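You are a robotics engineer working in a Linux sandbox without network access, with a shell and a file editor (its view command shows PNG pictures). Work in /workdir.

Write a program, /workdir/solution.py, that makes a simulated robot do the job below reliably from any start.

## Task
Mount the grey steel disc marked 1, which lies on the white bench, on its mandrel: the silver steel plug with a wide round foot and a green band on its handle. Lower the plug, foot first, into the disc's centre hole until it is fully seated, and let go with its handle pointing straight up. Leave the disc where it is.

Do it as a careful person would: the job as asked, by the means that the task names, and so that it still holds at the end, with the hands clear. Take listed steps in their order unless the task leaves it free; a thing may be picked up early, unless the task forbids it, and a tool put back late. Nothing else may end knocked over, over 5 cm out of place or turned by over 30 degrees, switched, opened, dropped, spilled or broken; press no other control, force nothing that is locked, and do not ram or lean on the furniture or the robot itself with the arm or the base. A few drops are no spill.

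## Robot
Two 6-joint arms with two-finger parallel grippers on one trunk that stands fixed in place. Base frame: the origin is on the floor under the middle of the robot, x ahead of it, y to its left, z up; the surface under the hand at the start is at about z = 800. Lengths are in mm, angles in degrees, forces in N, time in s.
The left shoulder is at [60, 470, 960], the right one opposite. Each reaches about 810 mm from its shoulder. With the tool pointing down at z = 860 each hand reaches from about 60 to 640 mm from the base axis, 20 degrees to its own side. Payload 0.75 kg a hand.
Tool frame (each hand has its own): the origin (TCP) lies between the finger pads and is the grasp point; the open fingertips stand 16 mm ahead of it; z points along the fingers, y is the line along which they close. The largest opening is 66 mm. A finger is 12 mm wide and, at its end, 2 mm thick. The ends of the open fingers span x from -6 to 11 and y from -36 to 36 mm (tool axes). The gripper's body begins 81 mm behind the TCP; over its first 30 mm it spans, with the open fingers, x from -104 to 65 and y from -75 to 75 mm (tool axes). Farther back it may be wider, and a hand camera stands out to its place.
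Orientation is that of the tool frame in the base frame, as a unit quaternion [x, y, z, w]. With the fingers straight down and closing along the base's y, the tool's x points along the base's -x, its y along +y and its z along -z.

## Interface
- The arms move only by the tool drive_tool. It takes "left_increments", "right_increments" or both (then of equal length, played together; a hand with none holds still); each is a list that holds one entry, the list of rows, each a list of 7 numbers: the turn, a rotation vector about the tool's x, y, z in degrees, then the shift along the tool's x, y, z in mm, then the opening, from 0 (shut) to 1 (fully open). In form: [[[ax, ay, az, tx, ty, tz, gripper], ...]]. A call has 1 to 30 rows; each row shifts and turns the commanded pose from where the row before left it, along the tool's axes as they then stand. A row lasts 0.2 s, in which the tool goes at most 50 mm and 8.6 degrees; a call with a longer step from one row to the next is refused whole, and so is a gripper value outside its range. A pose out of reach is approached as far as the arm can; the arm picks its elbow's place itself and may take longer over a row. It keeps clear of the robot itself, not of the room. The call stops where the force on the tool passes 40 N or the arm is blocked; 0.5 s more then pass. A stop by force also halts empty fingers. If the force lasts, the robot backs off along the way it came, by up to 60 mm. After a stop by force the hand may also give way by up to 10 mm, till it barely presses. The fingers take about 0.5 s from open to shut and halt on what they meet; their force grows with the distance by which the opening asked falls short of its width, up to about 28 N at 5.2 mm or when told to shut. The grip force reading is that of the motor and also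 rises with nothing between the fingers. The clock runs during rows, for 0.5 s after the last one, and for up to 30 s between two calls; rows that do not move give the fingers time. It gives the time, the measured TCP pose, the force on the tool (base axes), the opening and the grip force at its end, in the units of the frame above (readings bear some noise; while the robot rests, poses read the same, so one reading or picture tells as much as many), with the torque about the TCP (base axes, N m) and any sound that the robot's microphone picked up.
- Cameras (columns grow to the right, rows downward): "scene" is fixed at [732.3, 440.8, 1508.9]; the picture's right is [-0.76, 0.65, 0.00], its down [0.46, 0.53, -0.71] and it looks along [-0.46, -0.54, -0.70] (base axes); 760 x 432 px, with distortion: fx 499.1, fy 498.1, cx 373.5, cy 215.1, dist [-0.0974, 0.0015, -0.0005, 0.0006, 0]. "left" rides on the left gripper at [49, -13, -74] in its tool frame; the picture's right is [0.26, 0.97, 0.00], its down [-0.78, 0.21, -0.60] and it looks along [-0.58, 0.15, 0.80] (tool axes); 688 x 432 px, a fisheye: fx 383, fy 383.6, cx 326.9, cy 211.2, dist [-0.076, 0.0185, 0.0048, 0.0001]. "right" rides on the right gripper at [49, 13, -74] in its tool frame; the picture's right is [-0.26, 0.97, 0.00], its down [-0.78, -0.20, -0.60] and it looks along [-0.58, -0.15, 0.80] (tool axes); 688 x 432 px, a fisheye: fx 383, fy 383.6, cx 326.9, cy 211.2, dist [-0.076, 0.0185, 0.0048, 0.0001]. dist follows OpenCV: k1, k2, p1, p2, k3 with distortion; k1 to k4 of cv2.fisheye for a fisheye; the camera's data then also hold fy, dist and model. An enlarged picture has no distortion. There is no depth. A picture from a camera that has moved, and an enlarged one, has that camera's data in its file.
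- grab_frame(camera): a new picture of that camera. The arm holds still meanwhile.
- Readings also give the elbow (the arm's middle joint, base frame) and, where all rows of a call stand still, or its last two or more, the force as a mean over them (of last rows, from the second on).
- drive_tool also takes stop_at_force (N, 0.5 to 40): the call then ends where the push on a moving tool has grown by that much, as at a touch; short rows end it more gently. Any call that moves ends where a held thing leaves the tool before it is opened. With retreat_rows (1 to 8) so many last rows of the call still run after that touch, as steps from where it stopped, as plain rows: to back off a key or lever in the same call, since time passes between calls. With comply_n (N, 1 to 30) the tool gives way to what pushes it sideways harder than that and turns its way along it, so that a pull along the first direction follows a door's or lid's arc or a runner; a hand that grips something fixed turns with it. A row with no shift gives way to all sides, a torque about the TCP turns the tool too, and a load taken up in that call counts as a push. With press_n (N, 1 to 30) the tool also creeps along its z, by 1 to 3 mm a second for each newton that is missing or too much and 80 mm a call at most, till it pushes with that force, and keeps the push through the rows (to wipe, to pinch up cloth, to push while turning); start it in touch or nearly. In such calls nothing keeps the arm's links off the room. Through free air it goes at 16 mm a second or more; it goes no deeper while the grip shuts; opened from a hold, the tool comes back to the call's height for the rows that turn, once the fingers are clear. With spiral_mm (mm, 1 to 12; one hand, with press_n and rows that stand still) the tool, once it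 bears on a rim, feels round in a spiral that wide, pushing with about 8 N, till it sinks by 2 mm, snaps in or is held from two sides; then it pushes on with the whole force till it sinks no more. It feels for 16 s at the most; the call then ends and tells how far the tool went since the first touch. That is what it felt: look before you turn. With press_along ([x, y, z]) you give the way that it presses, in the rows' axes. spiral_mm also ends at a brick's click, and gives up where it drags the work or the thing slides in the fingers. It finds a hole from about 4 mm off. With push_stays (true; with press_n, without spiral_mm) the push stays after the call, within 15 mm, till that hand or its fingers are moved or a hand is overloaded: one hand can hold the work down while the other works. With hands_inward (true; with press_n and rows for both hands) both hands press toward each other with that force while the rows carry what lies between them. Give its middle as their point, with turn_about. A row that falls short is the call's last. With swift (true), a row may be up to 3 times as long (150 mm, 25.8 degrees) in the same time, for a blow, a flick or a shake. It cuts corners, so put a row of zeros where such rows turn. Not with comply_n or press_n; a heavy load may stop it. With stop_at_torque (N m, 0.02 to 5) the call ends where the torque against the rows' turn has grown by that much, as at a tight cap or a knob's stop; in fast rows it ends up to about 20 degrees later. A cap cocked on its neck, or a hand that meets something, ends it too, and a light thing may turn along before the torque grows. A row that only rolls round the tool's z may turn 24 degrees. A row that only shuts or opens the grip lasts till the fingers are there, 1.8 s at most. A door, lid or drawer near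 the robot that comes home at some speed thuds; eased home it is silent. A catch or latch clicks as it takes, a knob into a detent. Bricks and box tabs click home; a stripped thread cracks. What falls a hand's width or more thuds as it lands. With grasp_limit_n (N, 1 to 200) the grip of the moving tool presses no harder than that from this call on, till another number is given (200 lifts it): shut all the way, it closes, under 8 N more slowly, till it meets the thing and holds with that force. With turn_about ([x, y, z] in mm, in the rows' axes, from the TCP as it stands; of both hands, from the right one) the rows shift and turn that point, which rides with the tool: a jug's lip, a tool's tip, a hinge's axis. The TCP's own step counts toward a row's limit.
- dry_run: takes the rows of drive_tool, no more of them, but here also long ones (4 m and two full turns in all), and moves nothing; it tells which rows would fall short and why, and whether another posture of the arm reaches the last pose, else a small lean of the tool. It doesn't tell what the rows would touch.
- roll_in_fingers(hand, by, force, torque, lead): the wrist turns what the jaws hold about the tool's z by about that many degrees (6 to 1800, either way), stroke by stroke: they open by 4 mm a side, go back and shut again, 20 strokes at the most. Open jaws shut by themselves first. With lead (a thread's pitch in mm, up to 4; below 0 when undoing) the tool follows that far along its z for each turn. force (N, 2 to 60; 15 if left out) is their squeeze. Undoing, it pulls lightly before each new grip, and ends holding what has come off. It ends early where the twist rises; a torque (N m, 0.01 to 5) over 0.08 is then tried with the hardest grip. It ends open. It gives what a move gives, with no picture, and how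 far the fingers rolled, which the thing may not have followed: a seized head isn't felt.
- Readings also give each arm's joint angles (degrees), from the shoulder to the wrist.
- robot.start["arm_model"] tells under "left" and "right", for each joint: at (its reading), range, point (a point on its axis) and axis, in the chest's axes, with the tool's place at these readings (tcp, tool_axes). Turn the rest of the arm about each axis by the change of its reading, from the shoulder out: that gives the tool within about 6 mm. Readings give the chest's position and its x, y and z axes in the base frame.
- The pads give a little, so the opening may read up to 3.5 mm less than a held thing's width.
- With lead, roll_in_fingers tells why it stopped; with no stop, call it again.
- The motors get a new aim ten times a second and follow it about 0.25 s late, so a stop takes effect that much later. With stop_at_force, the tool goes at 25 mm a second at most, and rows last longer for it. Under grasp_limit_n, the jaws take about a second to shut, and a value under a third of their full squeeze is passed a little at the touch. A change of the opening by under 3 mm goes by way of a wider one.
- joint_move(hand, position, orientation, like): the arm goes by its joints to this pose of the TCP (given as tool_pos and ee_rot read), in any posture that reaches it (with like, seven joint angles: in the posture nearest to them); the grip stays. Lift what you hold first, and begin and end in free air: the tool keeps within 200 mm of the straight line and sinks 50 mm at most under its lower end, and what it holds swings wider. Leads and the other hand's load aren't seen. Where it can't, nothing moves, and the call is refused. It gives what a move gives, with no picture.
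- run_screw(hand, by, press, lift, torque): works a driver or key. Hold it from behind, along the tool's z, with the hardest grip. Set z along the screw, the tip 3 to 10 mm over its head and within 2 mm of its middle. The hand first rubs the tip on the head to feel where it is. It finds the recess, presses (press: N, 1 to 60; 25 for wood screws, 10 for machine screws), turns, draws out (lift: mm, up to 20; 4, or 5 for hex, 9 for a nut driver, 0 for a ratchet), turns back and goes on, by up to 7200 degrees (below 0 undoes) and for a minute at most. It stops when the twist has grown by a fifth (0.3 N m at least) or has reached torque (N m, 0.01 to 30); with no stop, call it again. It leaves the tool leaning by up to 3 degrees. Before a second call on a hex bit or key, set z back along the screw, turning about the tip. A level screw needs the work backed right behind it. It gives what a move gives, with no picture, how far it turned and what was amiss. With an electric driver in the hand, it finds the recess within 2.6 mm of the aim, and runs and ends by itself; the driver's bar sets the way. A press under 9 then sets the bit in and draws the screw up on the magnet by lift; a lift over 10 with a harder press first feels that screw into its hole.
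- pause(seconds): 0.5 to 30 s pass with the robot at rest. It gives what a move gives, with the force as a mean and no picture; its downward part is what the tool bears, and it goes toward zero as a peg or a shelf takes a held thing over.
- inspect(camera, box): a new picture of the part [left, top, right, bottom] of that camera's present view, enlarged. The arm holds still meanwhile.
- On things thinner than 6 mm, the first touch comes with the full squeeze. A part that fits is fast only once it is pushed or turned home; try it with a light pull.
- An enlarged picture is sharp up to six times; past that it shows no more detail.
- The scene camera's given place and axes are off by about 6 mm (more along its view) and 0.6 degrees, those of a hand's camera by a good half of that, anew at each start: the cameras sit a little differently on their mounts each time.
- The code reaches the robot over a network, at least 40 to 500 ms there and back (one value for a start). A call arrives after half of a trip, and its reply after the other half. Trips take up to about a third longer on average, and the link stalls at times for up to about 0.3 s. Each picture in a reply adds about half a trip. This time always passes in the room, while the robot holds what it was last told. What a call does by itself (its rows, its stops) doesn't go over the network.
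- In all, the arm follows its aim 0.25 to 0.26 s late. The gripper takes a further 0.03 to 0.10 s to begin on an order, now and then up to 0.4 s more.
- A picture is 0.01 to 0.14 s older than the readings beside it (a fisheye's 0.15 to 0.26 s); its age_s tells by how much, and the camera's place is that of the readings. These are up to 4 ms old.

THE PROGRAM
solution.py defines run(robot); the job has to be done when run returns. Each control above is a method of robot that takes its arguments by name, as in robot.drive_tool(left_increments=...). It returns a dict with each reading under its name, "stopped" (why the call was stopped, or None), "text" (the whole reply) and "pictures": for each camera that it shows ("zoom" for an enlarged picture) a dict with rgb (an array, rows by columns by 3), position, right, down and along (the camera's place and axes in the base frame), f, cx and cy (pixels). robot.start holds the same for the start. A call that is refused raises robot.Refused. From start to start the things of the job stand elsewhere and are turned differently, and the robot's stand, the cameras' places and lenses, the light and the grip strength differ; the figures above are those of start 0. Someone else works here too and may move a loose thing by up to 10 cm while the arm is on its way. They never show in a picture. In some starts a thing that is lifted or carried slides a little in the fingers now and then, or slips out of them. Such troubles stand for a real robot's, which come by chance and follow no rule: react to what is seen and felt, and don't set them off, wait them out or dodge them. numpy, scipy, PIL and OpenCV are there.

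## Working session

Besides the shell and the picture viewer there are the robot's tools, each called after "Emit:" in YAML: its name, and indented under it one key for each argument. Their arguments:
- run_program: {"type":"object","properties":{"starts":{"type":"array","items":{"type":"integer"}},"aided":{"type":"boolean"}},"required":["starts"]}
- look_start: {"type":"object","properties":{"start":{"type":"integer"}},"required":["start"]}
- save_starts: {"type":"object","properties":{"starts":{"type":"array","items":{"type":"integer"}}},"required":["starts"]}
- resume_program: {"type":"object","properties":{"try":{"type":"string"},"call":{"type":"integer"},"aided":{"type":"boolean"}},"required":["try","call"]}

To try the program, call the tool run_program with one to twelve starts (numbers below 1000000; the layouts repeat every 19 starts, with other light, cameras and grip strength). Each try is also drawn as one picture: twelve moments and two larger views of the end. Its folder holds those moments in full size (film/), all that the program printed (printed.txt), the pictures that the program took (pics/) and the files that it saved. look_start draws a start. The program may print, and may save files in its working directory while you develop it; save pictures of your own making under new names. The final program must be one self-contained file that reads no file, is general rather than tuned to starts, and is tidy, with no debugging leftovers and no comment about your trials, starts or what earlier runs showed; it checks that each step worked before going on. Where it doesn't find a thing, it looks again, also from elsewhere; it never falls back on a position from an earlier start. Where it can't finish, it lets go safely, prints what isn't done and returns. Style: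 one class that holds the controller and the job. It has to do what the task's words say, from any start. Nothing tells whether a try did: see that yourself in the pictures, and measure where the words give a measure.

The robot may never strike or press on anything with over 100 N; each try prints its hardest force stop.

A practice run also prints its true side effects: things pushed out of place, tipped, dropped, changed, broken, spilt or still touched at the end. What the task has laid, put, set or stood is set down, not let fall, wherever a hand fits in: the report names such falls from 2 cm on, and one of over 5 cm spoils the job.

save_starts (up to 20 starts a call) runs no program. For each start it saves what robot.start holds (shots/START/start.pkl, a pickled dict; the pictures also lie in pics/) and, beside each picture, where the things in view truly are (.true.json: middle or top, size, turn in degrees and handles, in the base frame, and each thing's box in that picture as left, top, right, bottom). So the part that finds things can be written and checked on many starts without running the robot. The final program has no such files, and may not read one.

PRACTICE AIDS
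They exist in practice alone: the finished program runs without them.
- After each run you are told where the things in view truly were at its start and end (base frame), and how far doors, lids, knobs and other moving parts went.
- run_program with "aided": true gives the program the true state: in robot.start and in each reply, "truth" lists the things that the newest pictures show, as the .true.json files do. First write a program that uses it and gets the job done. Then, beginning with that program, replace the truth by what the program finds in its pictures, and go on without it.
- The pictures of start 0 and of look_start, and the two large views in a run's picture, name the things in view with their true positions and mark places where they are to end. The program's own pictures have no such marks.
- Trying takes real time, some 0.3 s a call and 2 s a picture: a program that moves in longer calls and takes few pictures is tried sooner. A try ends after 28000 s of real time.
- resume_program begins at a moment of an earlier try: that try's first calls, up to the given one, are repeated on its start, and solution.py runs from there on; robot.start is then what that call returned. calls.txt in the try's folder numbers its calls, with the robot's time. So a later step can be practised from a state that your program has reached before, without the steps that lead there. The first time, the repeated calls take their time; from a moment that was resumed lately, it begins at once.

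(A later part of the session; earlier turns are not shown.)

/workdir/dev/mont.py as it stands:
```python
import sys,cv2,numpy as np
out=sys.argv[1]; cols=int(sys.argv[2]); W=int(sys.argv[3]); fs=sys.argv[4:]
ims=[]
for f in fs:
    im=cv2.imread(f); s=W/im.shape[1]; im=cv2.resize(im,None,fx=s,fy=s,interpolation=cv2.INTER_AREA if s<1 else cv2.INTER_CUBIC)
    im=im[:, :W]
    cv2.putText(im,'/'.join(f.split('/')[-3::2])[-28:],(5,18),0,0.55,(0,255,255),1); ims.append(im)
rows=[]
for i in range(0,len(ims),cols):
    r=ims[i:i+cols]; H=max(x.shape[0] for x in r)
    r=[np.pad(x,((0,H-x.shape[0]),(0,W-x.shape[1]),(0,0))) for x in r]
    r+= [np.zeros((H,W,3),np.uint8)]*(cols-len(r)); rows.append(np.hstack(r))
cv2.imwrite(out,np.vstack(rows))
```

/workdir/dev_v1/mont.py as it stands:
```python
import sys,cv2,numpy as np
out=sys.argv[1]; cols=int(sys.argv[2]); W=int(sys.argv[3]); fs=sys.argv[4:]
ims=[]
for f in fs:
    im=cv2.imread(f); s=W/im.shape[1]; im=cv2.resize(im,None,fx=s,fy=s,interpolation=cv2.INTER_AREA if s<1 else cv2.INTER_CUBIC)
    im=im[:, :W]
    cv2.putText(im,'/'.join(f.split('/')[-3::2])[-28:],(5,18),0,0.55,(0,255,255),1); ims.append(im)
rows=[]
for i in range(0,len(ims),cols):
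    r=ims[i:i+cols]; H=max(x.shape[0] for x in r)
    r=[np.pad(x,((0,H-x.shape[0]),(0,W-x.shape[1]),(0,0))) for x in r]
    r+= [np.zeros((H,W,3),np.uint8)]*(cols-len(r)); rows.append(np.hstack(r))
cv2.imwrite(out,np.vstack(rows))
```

View /tmp/m.png

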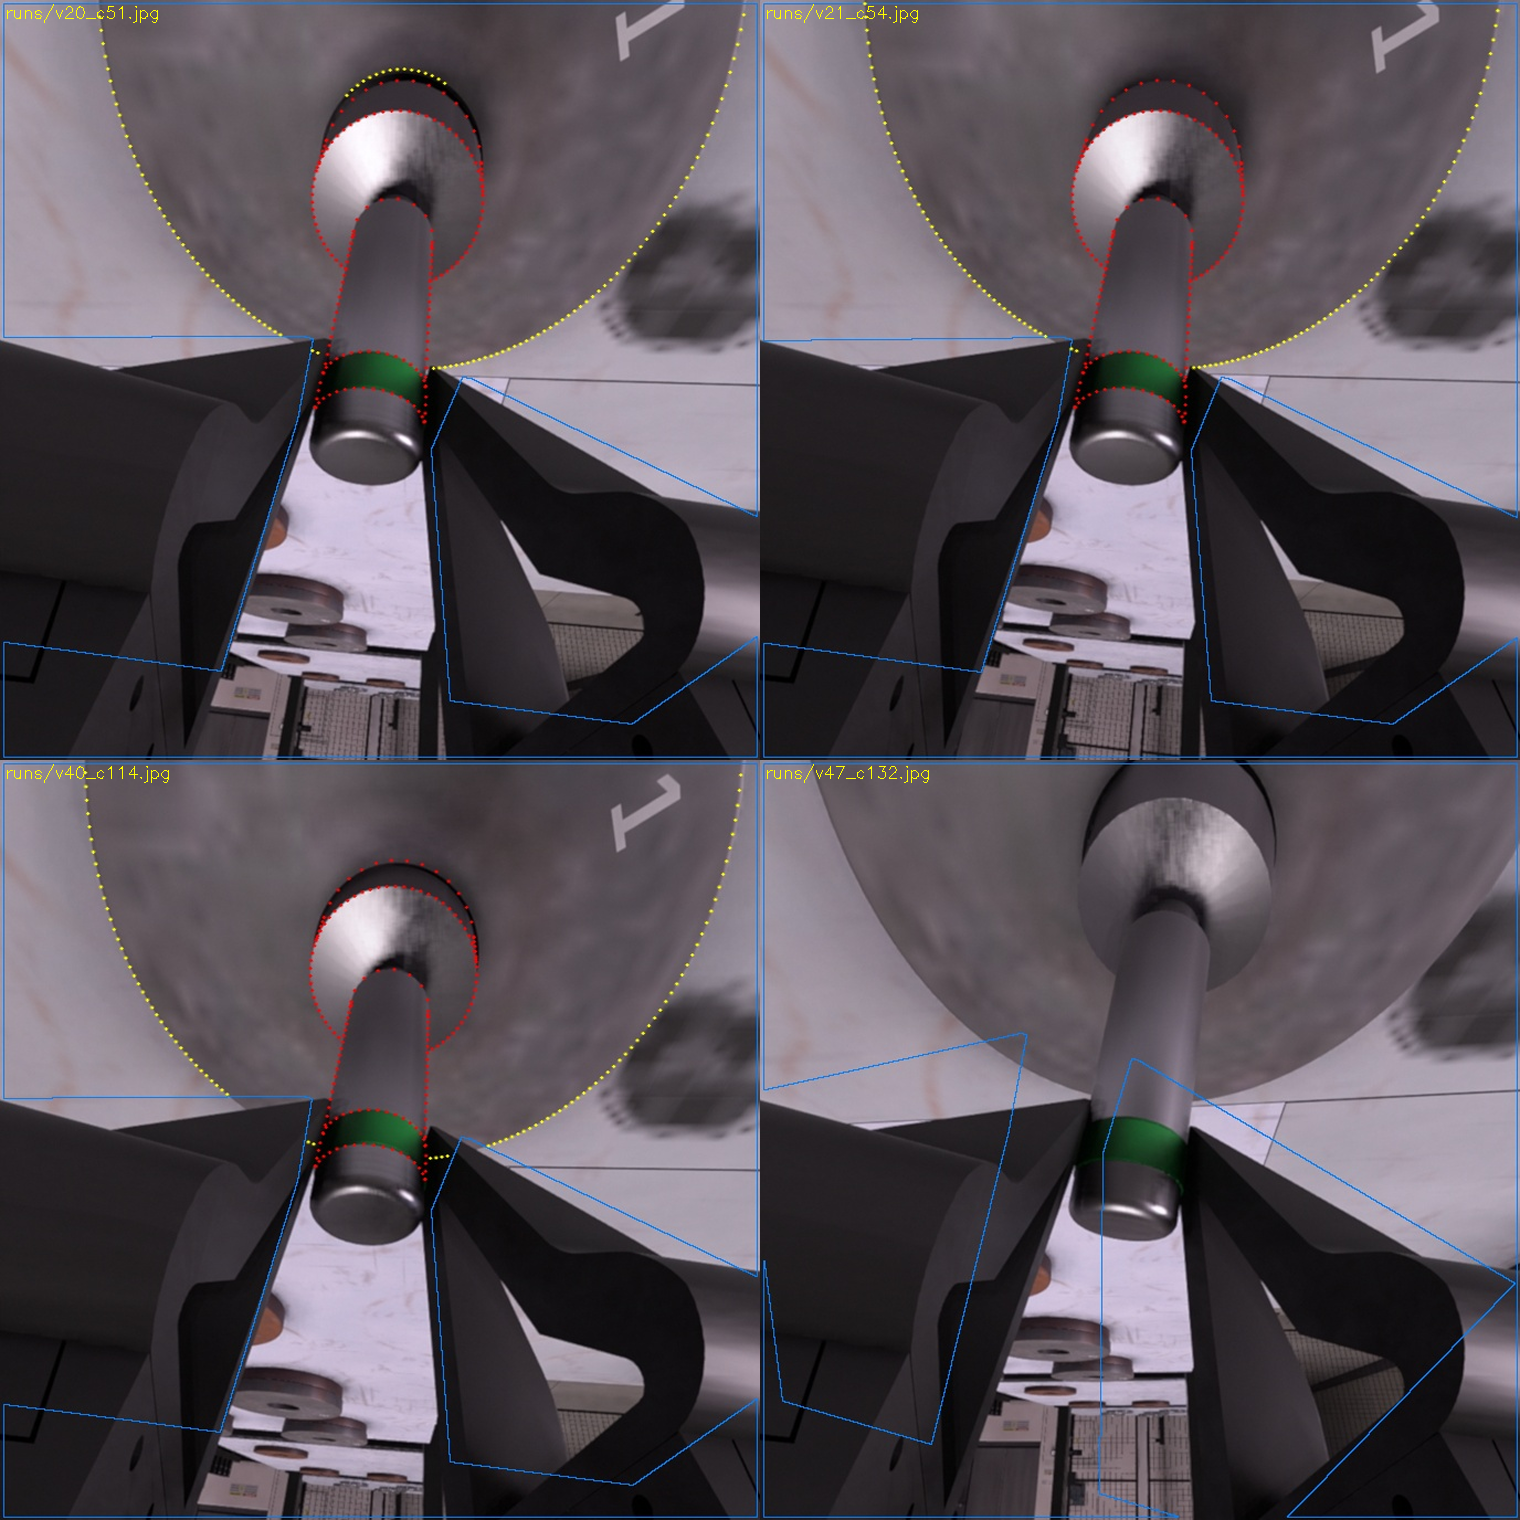

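```bash
cd /workdir && cut -c1-200 runs/011_start2/printed.txt | grep -v "^   plug" | head -50; echo; cut -c1-200 runs/011_start0/printed.txt | head -95
```

```text
   disc v01_c1.jpg [(array([ 857.4, -239.9,  812.8]), array([0.4, 0.1]), '259/0.93'), (array([546.7, 244.7, 797.9]), array([-0.5, -0. ]), '211/0.81')] 
   mark 0.97
PICK left 31.117669765913924 (62.0,) (array([376.7,   7. , 797.6]), array([ 0., -0.,  1.]))
 c6 t=6.0 mv r [ 300.1 -389.9 1070. ] d=330 err [ 0.4 -0.2 -1.8] [-0.1  0.2 -0.1] lead [-0.1 -1.4 -0.1 -0.   0.  -0.4] q3,5=109,91 F[10.1, 5.0, 6.4] w66.0 
 c8 t=10.6 mv l [306.3 110.  980. ] d=107 err [ 0.5 -0.6  1.6] [-0.1 -0.1 -0.2] lead [-0.  -0.1  0.2 -0.1 -0.4  0.2] q3,5=112,38 F[1.5, -2.6, 6.5] w66.0 
 c10 t=13.7 mv l [368.5  45.9 934.8] d=105 err [-0.3  0.2  0.1] [-0.1  0.2 -0. ] lead [-0.1 -0.1 -1.  -0.3 -0.   0.2] q3,5=96,36 F[-9.9, 14.0, -1.4] w66.0 
 c12 t=17.2 mv l [393.3  11.  862. ] d=85 err [ 0.3  0.1 -1.3] [ 0.2 -0.  -0.7] lead [-0.1 -0.4 -0.8  0.1 -0.2 -0.2] q3,5=88,30 F[-10.0, 13.6, 2.5] w66.0 
 c14 grip left 0.0 23.6 21.8 [393.5  10.1 861. ] twist [ 1.3 -1.5 -0.8] 9.0
SEAT
 c15 t=22.1 mv l [393.5  10.1 892. ] d=31 err [-0.3  0.1  1.6] [-0.3  0.2  0.2] lead [-0.  -4.  -1.2 -0.2 -0.2  0.1] q3,5=86,34 F[-0.3, 0.0, -18.3] w23.6 
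      hold [31.9  5.2 51.8] [-29.1   0.3]
 c17 t=26.6 mv l [468.9 124.4 891.8] d=137 err [-0.2 -3.8 13.8] [-1.2 -1.2 -0.8] lead [-0.3 -2.4 -0.1 -0.4 -0.1  0.1] q3,5=96,30 F[12.6, -14.6, -4.4] w24.0 
      hold [56.9 -3.9 85.9] [-30.    6.1]
 c19 t=29.9 mv l [504.2 174.6 933.8] d=71 err [ 1.3  0.5 -0.9] [-0.2  0.1 -0.2] lead [-0.1 -3.6 -1.1 -0.2 -0.1 -0.1] q3,5=94,36 F[0.0, -0.7, -15.8] w21.9 
      hold [61.4  5.3 90.9] [-28.7  -0.1]
 c21 t=33.4 mv l [550.9 236.8 940.4] d=77 err [-0.8  0.   2.5] [ 0.1 -0.1 -0. ] lead [-0.2 -0.9 -1.1  0.3 -0.6 -0.4] q3,5=89,41 F[-19.9, 7.8, -8.5] w21.9 
      hold [61.1  5.1 91.6] [-28.6  -0. ]
      hold [60.9  5.1 91.6] [-28.6  -0. ]
   disc v10_c23.jpg [(array([562.6, 247.6, 800.9]), array([0. , 0.1]), '88/1.00')] 
      REL [-16.2  -3.1  32.3] [-0.2 -0.1]
 c24 t=36.6 mv l [565.5 240.5 939.7] d=16 err [-0.1  0.2  0.1] [-0.  -0.1 -0.1] lead [-0.2 -0.9 -1.3  0.  -0.  -0. ] q3,5=86,41 F[-20.0, 8.4, -8.9] w21.9 
      hold [61.4  5.2 91.5] [-28.6  -0. ]
   disc v11_c25.jpg [(array([560.9, 247.9, 800. ]), array([-1. ,  0.1]), '89/0.97')] 
      REL [ 0.9  0.8 29.9] [ 0.8 -0.1]
 c26 t=38.8 mv l [561.8 240.6 932.9] d=8 err [-0.8  0.9 -2.5] [ 0.3  0.5 -0.1] lead [ 0.2 -3.9 -0.1 -0.1 -0.9  0.4] q3,5=88,39 F[23.3, -8.7, -9.7] w21.9 
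 c27 t=40.1 mv l [561.8 240.6 932.9] d=3 err [-0.4  1.6 -0.3] [0.2 0.2 0.5] lead [-0.  -3.7 -0.7  0.6 -0.7 -0.6] q3,5=88,39 F[13.8, -4.1, -12.9] w21.9 
 c28 t=41.4 mv l [561.8 240.6 932.9] d=2 err [0.1 0.6 0.5] [ 0.1 -0.1  0. ] lead [-0.  -2.3 -0.7  0.4 -0.5 -0.4] q3,5=88,39 F[6.9, -4.4, -6.5] w21.9 
      hold [61.5  5.1 91.5] [-28.4  -0. ]
   disc v12_c29.jpg [(array([560. , 247.6, 799.7]), array([ 1.1, -0.2]), '85/1.00')] 
      REL [-2.9  1.9 23.8] [-1.3  0.1]
 c30 t=43.3 mv l [566.2 239.6 933. ] d=5 err [ 0.3  1.5 -0.3] [ 0.  -0.  -0.3] lead [ 0.1 -0.9 -1.4 -0.2 -0.1  0.5] q3,5=86,41 F[-19.6, 8.8, -8.2] w21.9 
 c31 t=44.7 mv l [566.2 239.6 933. ] d=2 err [0.2 0.3 1.6] [ 0.1  0.1 -0.2] lead [ 0.2 -2.3 -1.  -0.2 -0.8  0.6] q3,5=85,42 F[-10.9, 5.4, -12.7] w21.9 
 c32 t=46.0 mv l [566.2 239.6 933. ] d=2 err [-1.6  1.4 -2.8] [0.1 0.2 0.1] lead [ 0.1 -2.3 -0.7 -0.1 -0.2  0.2] q3,5=86,41 F[4.9, -1.1, -7.1] w21.9 
      hold [60.9  5.3 91.7] [-28.4  -0.1]
   disc v13_c33.jpg [(array([562.9, 247.4, 800. ]), array([ 0.1, -0.1]), '85/1.00')] 
      REL [-3.   1.9 20.4] [ 0.1 -0.1]
 c34 t=47.9 mv l [566.4 239.7 932.8] d=3 err [-1.8  1.7 -2.5] [0.3 0.  0.1] lead [ 0.  -0.8 -2.   0.4  0.2 -0.3] q3,5=86,41 F[-17.0, 8.2, -8.0] w21.9 
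 c35 t=49.3 mv l [566.4 239.7 932.8] d=3 err [1.1 0.5 1. ] [ 0.1 -0.3  0. ] lead [ 0.1 -0.9 -1.4  0.4 -0.1 -0.4] q3,5=85,41 F[-19.1, 8.5, -8.5] w21.9 
 c36 t=50.6 mv l [566.4 239.7 932.8] d=2 err [-1.1 -0.1 -1.1] [ 0.2  0.1 -0.4] lead [-0.  -2.3 -0.5  0.  -0.3  0.1] q3,5=86,42 F[13.2, -5.1, -4.0] w21.9 
      hold [61.2  5.4 91.8] [-28.4  -0.1]
   disc v14_c37.jpg [(array([563.1, 247.5, 799.9]), array([0., 0.]), '85/1.00')] 
      REL [-2.4  0.7 21.7] [ 0.1 -0.2]
 c38 t=53.7 mv l [566.4 239.7 919.1] d=13 err [-0.6 -0.5  0.6] [ 0.3  0.  -0.5] lead [-0.2 -0.8 -0.3  0.1 -0.7  0.2] q3,5=86,40 F[3.2, -2.1, 0.7] w21.9 T
      hold [60.5  5.1 92.1] [-27.9  -0.1]
   disc v15_c39.jpg [(array([562.8, 247.2, 800.3]), array([ 0.1, -0. ]), '85/1.00')] 
      REL [-0.9  0.1  9.5] [-0.5  0. ]
 c40 t=56.8 mv l [566.5 239.5 907.4] d=12 err [ 0.2 -1.1  2.3] [ 0.2 -0.4 -0.2] lead [-0.3 -0.7 -0.4  0.6 -0.4 -0.5] q3,5=87,39 F[1.7, -1.1, 3.9] w21.9 T
      hold [61.   5.1 91.6] [-28.3  -0. ]
   disc v16_c41.jpg [(array([563. , 247.1, 800.1]), array([0.1, 0.1]), '80/0.99')] 
      REL [-0.8  0.2 -0.1] [-0.2 -0.4]

   disc v01_c1.jpg [(array([464.6, 183.9, 792.9]), array([-0.1, -0.4]), '229/0.88')] 
   mark 0.97
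   plug v02_c4.jpg (array([526.9, -80.9, 792.7]), array([-0. , -0.2]), '166/0.89') bore=[528.0, -78.0, 857.0]/0 stee=[467.0, 187.0, 809.0]/0 cpu 0.1 
   PLACE ('right', array([526.9, -80.9, 792.7]), True) [380.  30. 800.] [544, 594]
PICK right 25 (50.0,) (array([526.9, -80.9, 792.7]), array([-0., -0.,  1.]))
 c6 t=7.4 mv l [ 300.1  389.9 1070.1] d=295 err [-2.8 -1.1 -1.7] [-0.1  0.4  0. ] lead [-0.4 -0.9 -0.4 -0.1  0.1 -0.6] q3,5=109,92 F[9.8, -5.5, 3.3] w66.1 
 c8 t=11.8 mv r [ 438.6 -154.5  980. ] d=228 err [-1.3  0.  -0.4] [-0.3  0.1  0.1] lead [-0.3 -0.2 -0.1  0.3 -0.4 -0.3] q3,5=94,50 F[0.3, 1.6, 5.6] w66.0 
   plug v03_c9.jpg (array([522. , -85. , 797.2]), array([ 2.8, -0.4]), '159/0.86') bore=[528.0, -78.0, 857.0]/0 stee=[467.0, 187.0, 809.0]/0 cpu 0.2 
 c10 t=15.3 mv r [ 502.9 -108.9  927. ] d=95 err [ 0.9 -0.3  0.4] [-0.2 -0.2  0.3] lead [-0.2 -0.3 -0.6  0.3 -0.2  0.1] q3,5=74,52 F[-16.5, -12.5, -2.5] w66.0 
   plug v04_c11.jpg (array([530.3, -85.6, 800.9]), array([ 0. , -0.1]), '156/0.85') bore=[528.0, -78.0, 857.0]/0 stee=[864.0, -289.0, 828.0]/0 cpu 0.2 
 c12 t=19.4 mv r [530.3 -85.9 850. ] d=84 err [-0.5 -1.4 -1.5] [-0.4  0.1  0. ] lead [ 0.1 -0.3 -0.9  0.4 -0.3 -0.1] q3,5=68,47 F[-11.4, -8.9, 2.2] w66.0 
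   plug v05_c13.jpg (array([530.1, -86.1, 800.4]), array([-0.2, -0.1]), '139/0.89') bore=[528.0, -78.0, 857.0]/0 stee=[864.0, -289.0, 828.0]/0 cpu 0.2 
 c14 grip right 0.0 23.4 27.4 [530.2 -85.7 848.3] twist [ 1.9 -1.6 -0.9] -2.3
HANDOVER
   PLACE ('right', array([530. , -86.2, 800. ]), True) [380.  30. 800.] [544, 594]
 c15 t=26.5 mv r [455.1 -27.6 848.3] d=95 err [ 1.6 -2.4  0.2] [-0.3  0.1 -0.2] lead [ 0.4 -3.2  0.   0.2 -0.7 -0.3] q3,5=73,44 F[18.8, 17.0, -6.0] w23.4 T
   plug v06_c16.jpg (array([456.8, -30.8, 799.9]), array([-0.1,  0. ]), '112/0.82') bore=[454.0, -22.0, 858.0]/0 stee=[467.0, 187.0, 809.0]/0 cpu 0.2 
      hold [20.6 -0.6 44. ] [-23.8   0.1]
 c17 t=31.2 mv r [379.8  30.8 848.6] d=98 err [ 4.1 -2.3 -0.1] [-0.1 -0.  -0.5] lead [ 0.5 -0.7 -0.6  0.3 -0.3 -0.2] q3,5=72,45 F[-10.6, -20.1, -0.5] w23.4 T
   plug v07_c18.jpg (array([384.3,  27.7, 800.2]), array([-0.2,  0.1]), '105/0.77') bore=[380.0, 37.0, 858.0]/0 stee=[467.0, 187.0, 809.0]/0 cpu 0.2 
      hold [20.4 -0.8 43.9] [-23.6   0.2]
 c19 t=34.4 mv r [384.   28.4 836.4] d=12 err [ 1.9  3.  11.8] [ 1.  -0.9  0.1] lead [-0.1  0.4  0.1  0.3 -0.1 -0.3] q3,5=72,43 F[-0.3, -1.2, 12.3] w23.4 T
 c20 grip right 1.0 66.0 0.1 [383.8  28.7 837. ] twist [ 1.9 -1.6 -0.9] -2.3
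 c21 t=40.1 mv r [383.8  28.7 980. ] d=143 err [ 0.1  1.  -1.7] [ 0.2  0.2 -0.1] lead [-0.  -2.9 -0.7 -0.4  0.2  0.2] q3,5=58,65 F[-0.8, -0.6, -8.1] w66.0 
PICK left 23.24391539655374 (62.0,) (array([386.9,  31.5, 799.8]), array([-0., -0.,  1.]))
 c22 t=43.8 mv r [ 299.9 -390.1 1070.1] d=438 err [ 1.4  1.9 -1.2] [-0.1 -0.1  0.2] lead [-0.6 -1.6  0.1  0.1  0.4 -0.5] q3,5=107,93 F[11.9, 5.5, 5.6] w66.0 
 c23 t=47.0 mv l [319.9 121.4 980. ] d=284 err [-0.5 -1.1  2.4] [-0.2 -0.5 -0.1] lead [-0.2  0.1 -0.8  0.3 -0.1 -0.6] q3,5=106,48 F[-7.9, 10.9, -2.3] w66.1 
   plug v08_c24.jpg (array([371.2,  50. , 791. ]), array([4.9, 1. ]), '157/0.85') bore=[381.0, 40.0, 857.0]/0 stee=[467.0, 187.0, 809.0]/0 cpu 0.2 
 c25 t=50.4 mv l [366.7  79.6 940.1] d=78 err [2.4 2.3 0.2] [0.2 0.  0.2] lead [ 0.1 -0.1 -0.7  0.2 -0.2 -0.1] q3,5=94,48 F[-10.5, 11.5, -1.8] w66.1 
   plug v09_c26.jpg (array([385.1,  48.8, 801.3]), array([-0., -0.]), '151/0.83') bore=[381.0, 40.0, 857.0]/0 stee=[467.0, 187.0, 809.0]/0 cpu 0.1 
 c27 t=54.4 mv l [385.   48.7 862. ] d=85 err [0.6 1.7 0.5] [0.3 0.  0.1] lead [ 0.1  0.  -0.8  0.3 -0.5 -0.2] q3,5=90,40 F[-10.5, 11.6, 3.1] w66.1 
   plug v10_c28.jpg (array([384.1,  49.1, 800.5]), array([-0.2, -0.1]), '152/0.88') bore=[381.0, 40.0, 857.0]/0 stee=[467.0, 187.0, 809.0]/0 cpu 0.2 
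 c29 grip left 0.0 23.6 27.8 [386.   49.6 861.8] twist [-3.9 -2.1  1.7] 3.2
SEAT
 c30 t=60.2 mv l [386.   49.6 892.8] d=31 err [ 1.1  0.9 -0.6] [ 0.4 -0.   0.1] lead [ 0.  -4.  -0.7  0.3 -0.5  0. ] q3,5=88,45 F[2.1, -2.7, -17.1] w23.6 
   plug v11_c31.jpg (array([384.5,  49.5, 830.5]), array([-0.4, -0.2]), '148/0.88') bore=[383.0, 41.0, 888.0]/1 stee=[467.0, 187.0, 809.0]/0 cpu 0.1 
      hold [24.7 -2.9 56.6] [-22.1  -0.2]
 c32 t=64.1 mv l [427.1 118.6 892.7] d=79 err [ 1.5 -0.5  0.9] [ 0.  -0.1 -0.2] lead [ 0.  -3.9 -0.   0.1 -0.7  0. ] q3,5=94,43 F[16.7, -13.9, -11.1] w23.6 
   plug v12_c33.jpg (array([425.8, 116.6, 831.8]), array([-0.1, -0.1]), '149/0.88') bore=[425.0, 109.0, 889.0]/0 stee=[467.0, 187.0, 809.0]/0 cpu 0.1 
      hold [24.8 -2.9 56.6] [-22.2  -0.3]
 c34 t=68.2 mv l [466.7 186.4 892.7] d=78 err [-1.3 -1.   0. ] [ 0.2 -0.1 -0.3] lead [-0.3 -3.7 -0.2  0.3 -0.4 -0.2] q3,5=98,41 F[17.2, -12.1, -11.9] w23.6 
   plug v13_c35.jpg (array([463. , 183.5, 831. ]), array([-0.2, -0.1]), '136/0.80') bore=[463.0, 177.0, 889.0]/0 stee=[467.0, 187.0, 809.0]/0 cpu 0.1 
      hold [24.7 -2.9 56.6] [-22.   -0.3]
   plug v14_c36.jpg (array([462.8, 183.6, 831.1]), array([-0.2, -0.1]), '117/0.81') bore=[463.0, 177.0, 889.0]/0 stee=[467.0, 187.0, 809.0]/0 cpu 0.1 
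      hold [24.8 -2.9 56.5] [-22.1  -0.3]
   disc v14_c36.jpg [(array([465.7, 194.2, 800.2]), array([0. , 0.9]), '84/0.87')] 
      REL [ -2.9 -11.1  30.9] [-0.2 -1. ]
 c37 t=72.3 mv l [467.5 198.2 884.6] d=15 err [0.2 1.4 1.1] [ 0.4  0.1 -0. ] lead [-0.1 -3.6  0.1  0.5 -1.  -0.3] q3,5=100,40 F[16.5, -11.2, -11.0] w23.6 
 c38 t=73.8 mv l [467.5 198.2 884.6] d=2 err [-1.3  0.7  0.2] [-0.   0.3 -0.1] lead [ 0.1 -2.1 -0.2 -0.3 -0.6  0.6] q3,5=100,39 F[8.4, -5.3, -5.0] w23.6 
 c39 t=75.3 mv l [467.5 198.2 884.6] d=1 err [-0.1  1.3 -0.7] [0.1 0.2 0.3] lead [ 0.2 -0.9 -0.8 -0.  -0.6  0.2] q3,5=100,39 F[-14.0, 9.7, -4.8] w23.6 
   plug v15_c40.jpg (array([464.6, 197.6, 822.1]), array([ 0.3, -0.2]), '117/0.81') bore=[465.0, 191.0, 880.0]/1 stee=[467.0, 187.0, 809.0]/0 cpu 0.1 
      hold [24.7 -2.8 56.7] [-22.1  -0.3]
   disc v15_c40.jpg [(array([467.9, 193.8, 800.1]), array([ 0.2, -0.7]), '53/0.98')] 
      REL [-3.4  4.2 22. ] [0.  0.6]
 c41 t=77.8 mv l [469.8 195.4 884.8] d=5 err [-0.2  1.5 -0.4] [-0.1  0.3 -0.1] lead [ 0.4 -0.8 -0.9 -0.6 -0.3  1. ] q3,5=99,40 F[-14.3, 10.4, -5.2] w23.6 
 c42 t=79.3 mv l [469.8 195.4 884.8] d=2 err [-0.6  0.5 -0.5] [ 0.3 -0.1 -0.1] lead [ 0.2 -2.2 -1.   0.3 -0.3  0.2] q3,5=99,40 F[-4.7, 3.2, -7.6] w23.6 
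   plug v16_c43.jpg (array([466.9, 193.9, 822.7]), array([-0. , -0.2]), '122/0.85') bore=[467.0, 187.0, 881.0]/0 stee=[467.0, 187.0, 809.0]/0 cpu 0.1 
      hold [24.5 -2.9 56.6] [-22.1  -0.3]
   disc v16_c43.jpg [(array([466.6, 193.2, 799.7]), array([-0.9,  0.4]), '66/0.90')] 
      REL [ 0.6  0.6 23. ] [ 0.9 -0.6]
 c44 t=81.8 mv l [466.7 196.6 884.7] d=3 err [-0.8  1.  -0.8] [0.2 0.1 0.1] lead [ 0.2 -3.7 -0.3  0.3 -0.5 -0.3] q3,5=101,38 F[18.0, -10.5, -11.9] w23.6 
 c45 t=83.4 mv l [466.7 196.6 884.7] d=1 err [ 0.4 -0.  -0.2] [-0.2 -0.1 -0. ] lead [ 0.2 -2.3 -1.  -0.2 -0.1  0.6] q3,5=101,38 F[3.9, -3.5, -8.5] w23.6 
   plug v17_c46.jpg (array([464.3, 194.3, 822.9]), array([-0.1,  0.2]), '121/0.84') bore=[465.0, 188.0, 881.0]/1 stee=[467.0, 187.0, 809.0]/0 cpu 0.1 
      hold [24.8 -3.1 56.4] [-22.1  -0.3]
   disc v17_c46.jpg [(array([466.6, 193.7, 799.9]), array([ 0.9, -0.3]), '54/0.98')] 
      REL [-2.6  0.7 23. ] [-1.   0.5]
 c47 t=85.8 mv l [469.8 196.1 884.6] d=3 err [-0.1  2.   0.6] [-0.  -0.1  0.4] lead [ 0.  -0.5 -1.4  0.1  0.1  0. ] q3,5=99,40 F[-15.6, 7.0, -5.1] w23.6 
 c48 t=87.4 mv l [469.8 196.1 884.6] d=2 err [ 0.4 -0.7  0.8] [ 0.1 -0.3  0. ] lead [ 0.1 -0.6 -1.2  0.5  0.  -0.5] q3,5=99,40 F[-10.4, 7.1, -5.2] w23.6 
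   plug v18_c49.jpg (array([468. , 193.5, 823.6]), array([-0.3, -0.1]), '123/0.85') bore=[468.0, 187.0, 881.0]/0 stee=[467.0, 187.0, 809.0]/0 cpu 0.1 
      hold [24.7 -2.8 56.6] [-22.2  -0.2]
   disc v18_c49.jpg [(array([466.9, 193.6, 800.2]), array([-0.9,  0.5]), '71/0.88')] 
      REL [ 1.5 -0.3 23.4] [ 0.6 -0.5]
 c50 t=89.8 mv l [467.  196.9 884.8] d=4 err [-1.   1.  -0.3] [ 0.3  0.2 -0.1] lead [ 0.1 -3.6 -0.3  0.2 -0.6  0. ] q3,5=101,39 F[16.4, -8.1, -13.2] w23.6 
 c51 t=91.4 mv l [467.  196.9 884.8] d=1 err [0.5 0.1 1.4] [-0.  -0.1  0.3] lead [ 0.1 -2.  -1.1  0.2 -0.5 -0. ] q3,5=100,38 F[-5.5, 3.9, -9.9] w23.6 
 c52 t=93.0 mv l [467.  196.9 884.8] d=1 err [-0.1  0.9 -0.5] [0.3 0.3 0. ] lead [ 0.1 -0.8 -0.   0.2 -0.9 -0.1] q3,5=100,39 F[-2.8, 3.1, -2.2] w23.6 
   plug v19_c53.jpg (array([463.9, 196.5, 821.9]), array([ 0.3, -0.4]), '117/0.81') bore=[465.0, 189.0, 880.0]/0 stee=[467.0, 187.0, 809.0]/0 cpu 0.1 
      hold [25.2 -2.7 57. ] [-22.2  -0.3]
   disc v19_c53.jpg [(array([466.7, 194.3, 799.7]), array([ 0.6, -0.4]), '53/0.96')] 
      REL [-3.   2.4 22.2] [-0.3 -0. ]
 c54 t=95.4 mv l [469.3 196.1 885.3] d=3 err [ 0.6 -0.4  0.8] [-0.1 -0.2  0.2] lead [ 0.1 -0.7 -1.1  0.1 -0.1  0.2] q3,5=99,39 F[-14.9, 9.9, -5.4] w23.6 
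   plug v20_c55.jpg (array([467.8, 193.6, 824.3]), array([-0.1,  0. ]), '121/0.84') bore=[468.0, 187.0, 882.0]/0 stee=[467.0, 187.0, 809.0]/0 cpu 0.1 
      hold [24.7 -2.7 56.8] [-22.3  -0.3]
   disc v20_c55.jpg [(array([466.6, 193.8, 800.2]), array([-0.5,  0.4]), '71/0.89')] 
      REL [ 1.4 -0.3 24.1] [ 0.4 -0.4]
 c56 t=97.8 mv l [467.1 197.1 884.9] d=3 err [ 0.4 -0.2 -0.4] [0.2 0.3 0. ] lead [ 0.1 -3.9  0.2  0.2 -0.8 -0.1] q3,5=100,39 F[14.2, -8.3, -13.4] w23.6 
   plug v21_c57.jpg (array([464.6, 194.8, 822.7]), array([ 0.2, -0. ]), '126/0.88') bore=[465.0, 188.0, 881.0]/0 stee=[467.0, 187.0, 809.0]/0 cpu 0.1 
      hold [24.8 -3.1 56.5] [-22.2  -0.2]
   disc v21_c57.jpg [(array([466.8, 193.8, 799.7]), array([ 0.7, -0.4]), '53/0.98')] 
      REL [-2.5  1.2 23.1] [-0.4  0.4]
 c58 t=100.3 mv l [469.4 195.9 884.7] d=2 err [ 0.6 -0.1  0.9] [ 0.1 -0.2  0.3] lead [-0.  -0.7 -1.   0.4 -0.1 -0.3] q3,5=99,40 F[-11.6, 8.4, -4.5] w23.6 
   plug v22_c59.jpg (array([467.5, 193.7, 823.8]), array([-0.2, -0.2]), '123/0.85') bore=[468.0, 187.0, 881.0]/0 stee=[467.0, 187.0, 809.0]/0 cpu 0.1 
      hold [24.8 -3.2 56.7] [-22.2  -0.2]
   disc v22_c59.jpg [(array([467. , 193.1, 800.2]), array([-0.3,  0. ]), '69/0.86')] 
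      REL [ 0.6  0.6 23.7] [ 0.1 -0.2]
 c60 t=102.7 mv l [468.3 196.1 884.8] d=2 err [-2.5  1.4 -1.8] [0.2 0.5 0.1] lead [ 0.1 -3.7 -0.3  0.  -0.6  0.1] q3,5=100,39 F[14.6, -8.7, -12.2] w23.6 
```

```bash
cd /workdir && python3 dev/mont.py /tmp/m.png 2 700 runs/011_start1/v18_c48.jpg runs/011_start1/v19_c49.jpg; python3 - <<'E'
import pickle,numpy as np
np.set_printoptions(precision=2,suppress=True)
s,log,m=pickle.load(open('runs/011_start1/log.pkl','rb'))
for c,k,r,p in log[46:50]:
    for n,pic in r.get('pictures',{}).items():
        print(c,k if c!='drive_tool' else '',n,{a:(b.shape if a=='rgb' else b) for a,b in pic.items()})
print(log[47][2]['text'])
E
```

```text
inspect {'camera': 'left', 'box': [90, 0, 570, 330]} zoom {'position': array([380.3, 314.6, 920.3]), 'right': array([ 0.15,  0.98, -0.11]), 'down': array([0.59, 0.  , 0.81]), 'along': array([ 0.79, -0.18, -0.58]), 'f': 383.6, 'cx': 337.2, 'cy': 420.5, 'age_s': 0.219, 'rgb': (688, 688, 3)}
grab_frame {'camera': 'left'} left {'position': array([380.2, 314.6, 920.2]), 'right': array([ 0.15,  0.98, -0.11]), 'down': array([0.59, 0.  , 0.81]), 'along': array([ 0.79, -0.18, -0.58]), 'f': 383.0, 'cx': 326.9, 'cy': 211.2, 'fy': 383.6, 'dist': array([-0.08,  0.02,  0.  ,  0.  ]), 'model': 'fisheye', 'age_s': 0.222, 'rgb': (432, 688, 3)}
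1.00 times; it has an f, cx and cy of its own
```

View /tmp/m.png

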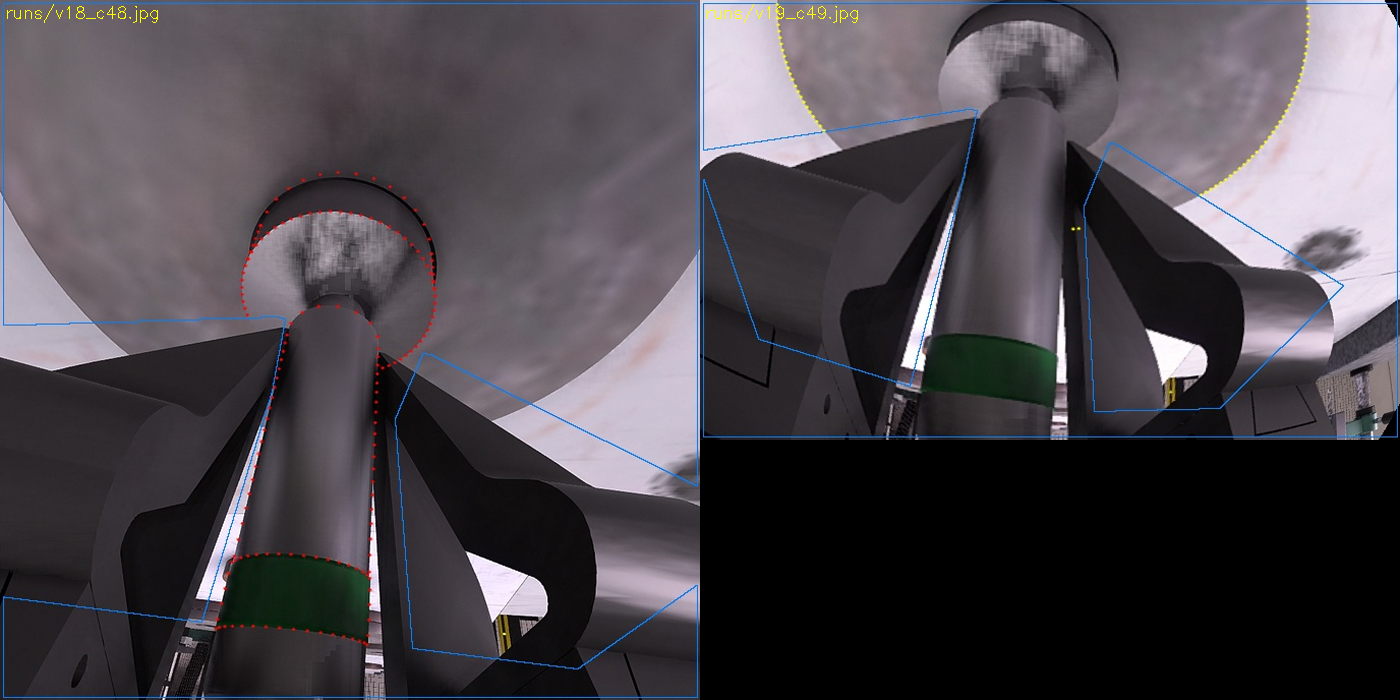

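```bash
cd /workdir && python3 - <<'E'
import pickle,numpy as np,cv2
out=[]
for run,c,box in (('011_start0',36,(200,120,480,330)),('011_start4',46,(210,10,490,220)),('011_start4',51,(220,20,500,230)),('011_start1',46,(200,110,480,320))):
    s,log,m=pickle.load(open(f'runs/{run}/log.pkl','rb'))
    im=log[c-1][2]['pictures']['zoom']['rgb'][box[1]:box[3],box[0]:box[2],::-1]
    im=np.clip((im/255.)**0.6*300,0,255).astype(np.uint8)
    out.append(cv2.resize(im,None,fx=2.6,fy=2.6,interpolation=cv2.INTER_CUBIC))
cv2.imwrite('/tmp/m.png',np.vstack([np.hstack(out[:2]),np.hstack(out[2:])]))
E
```

```text
(no output)
```

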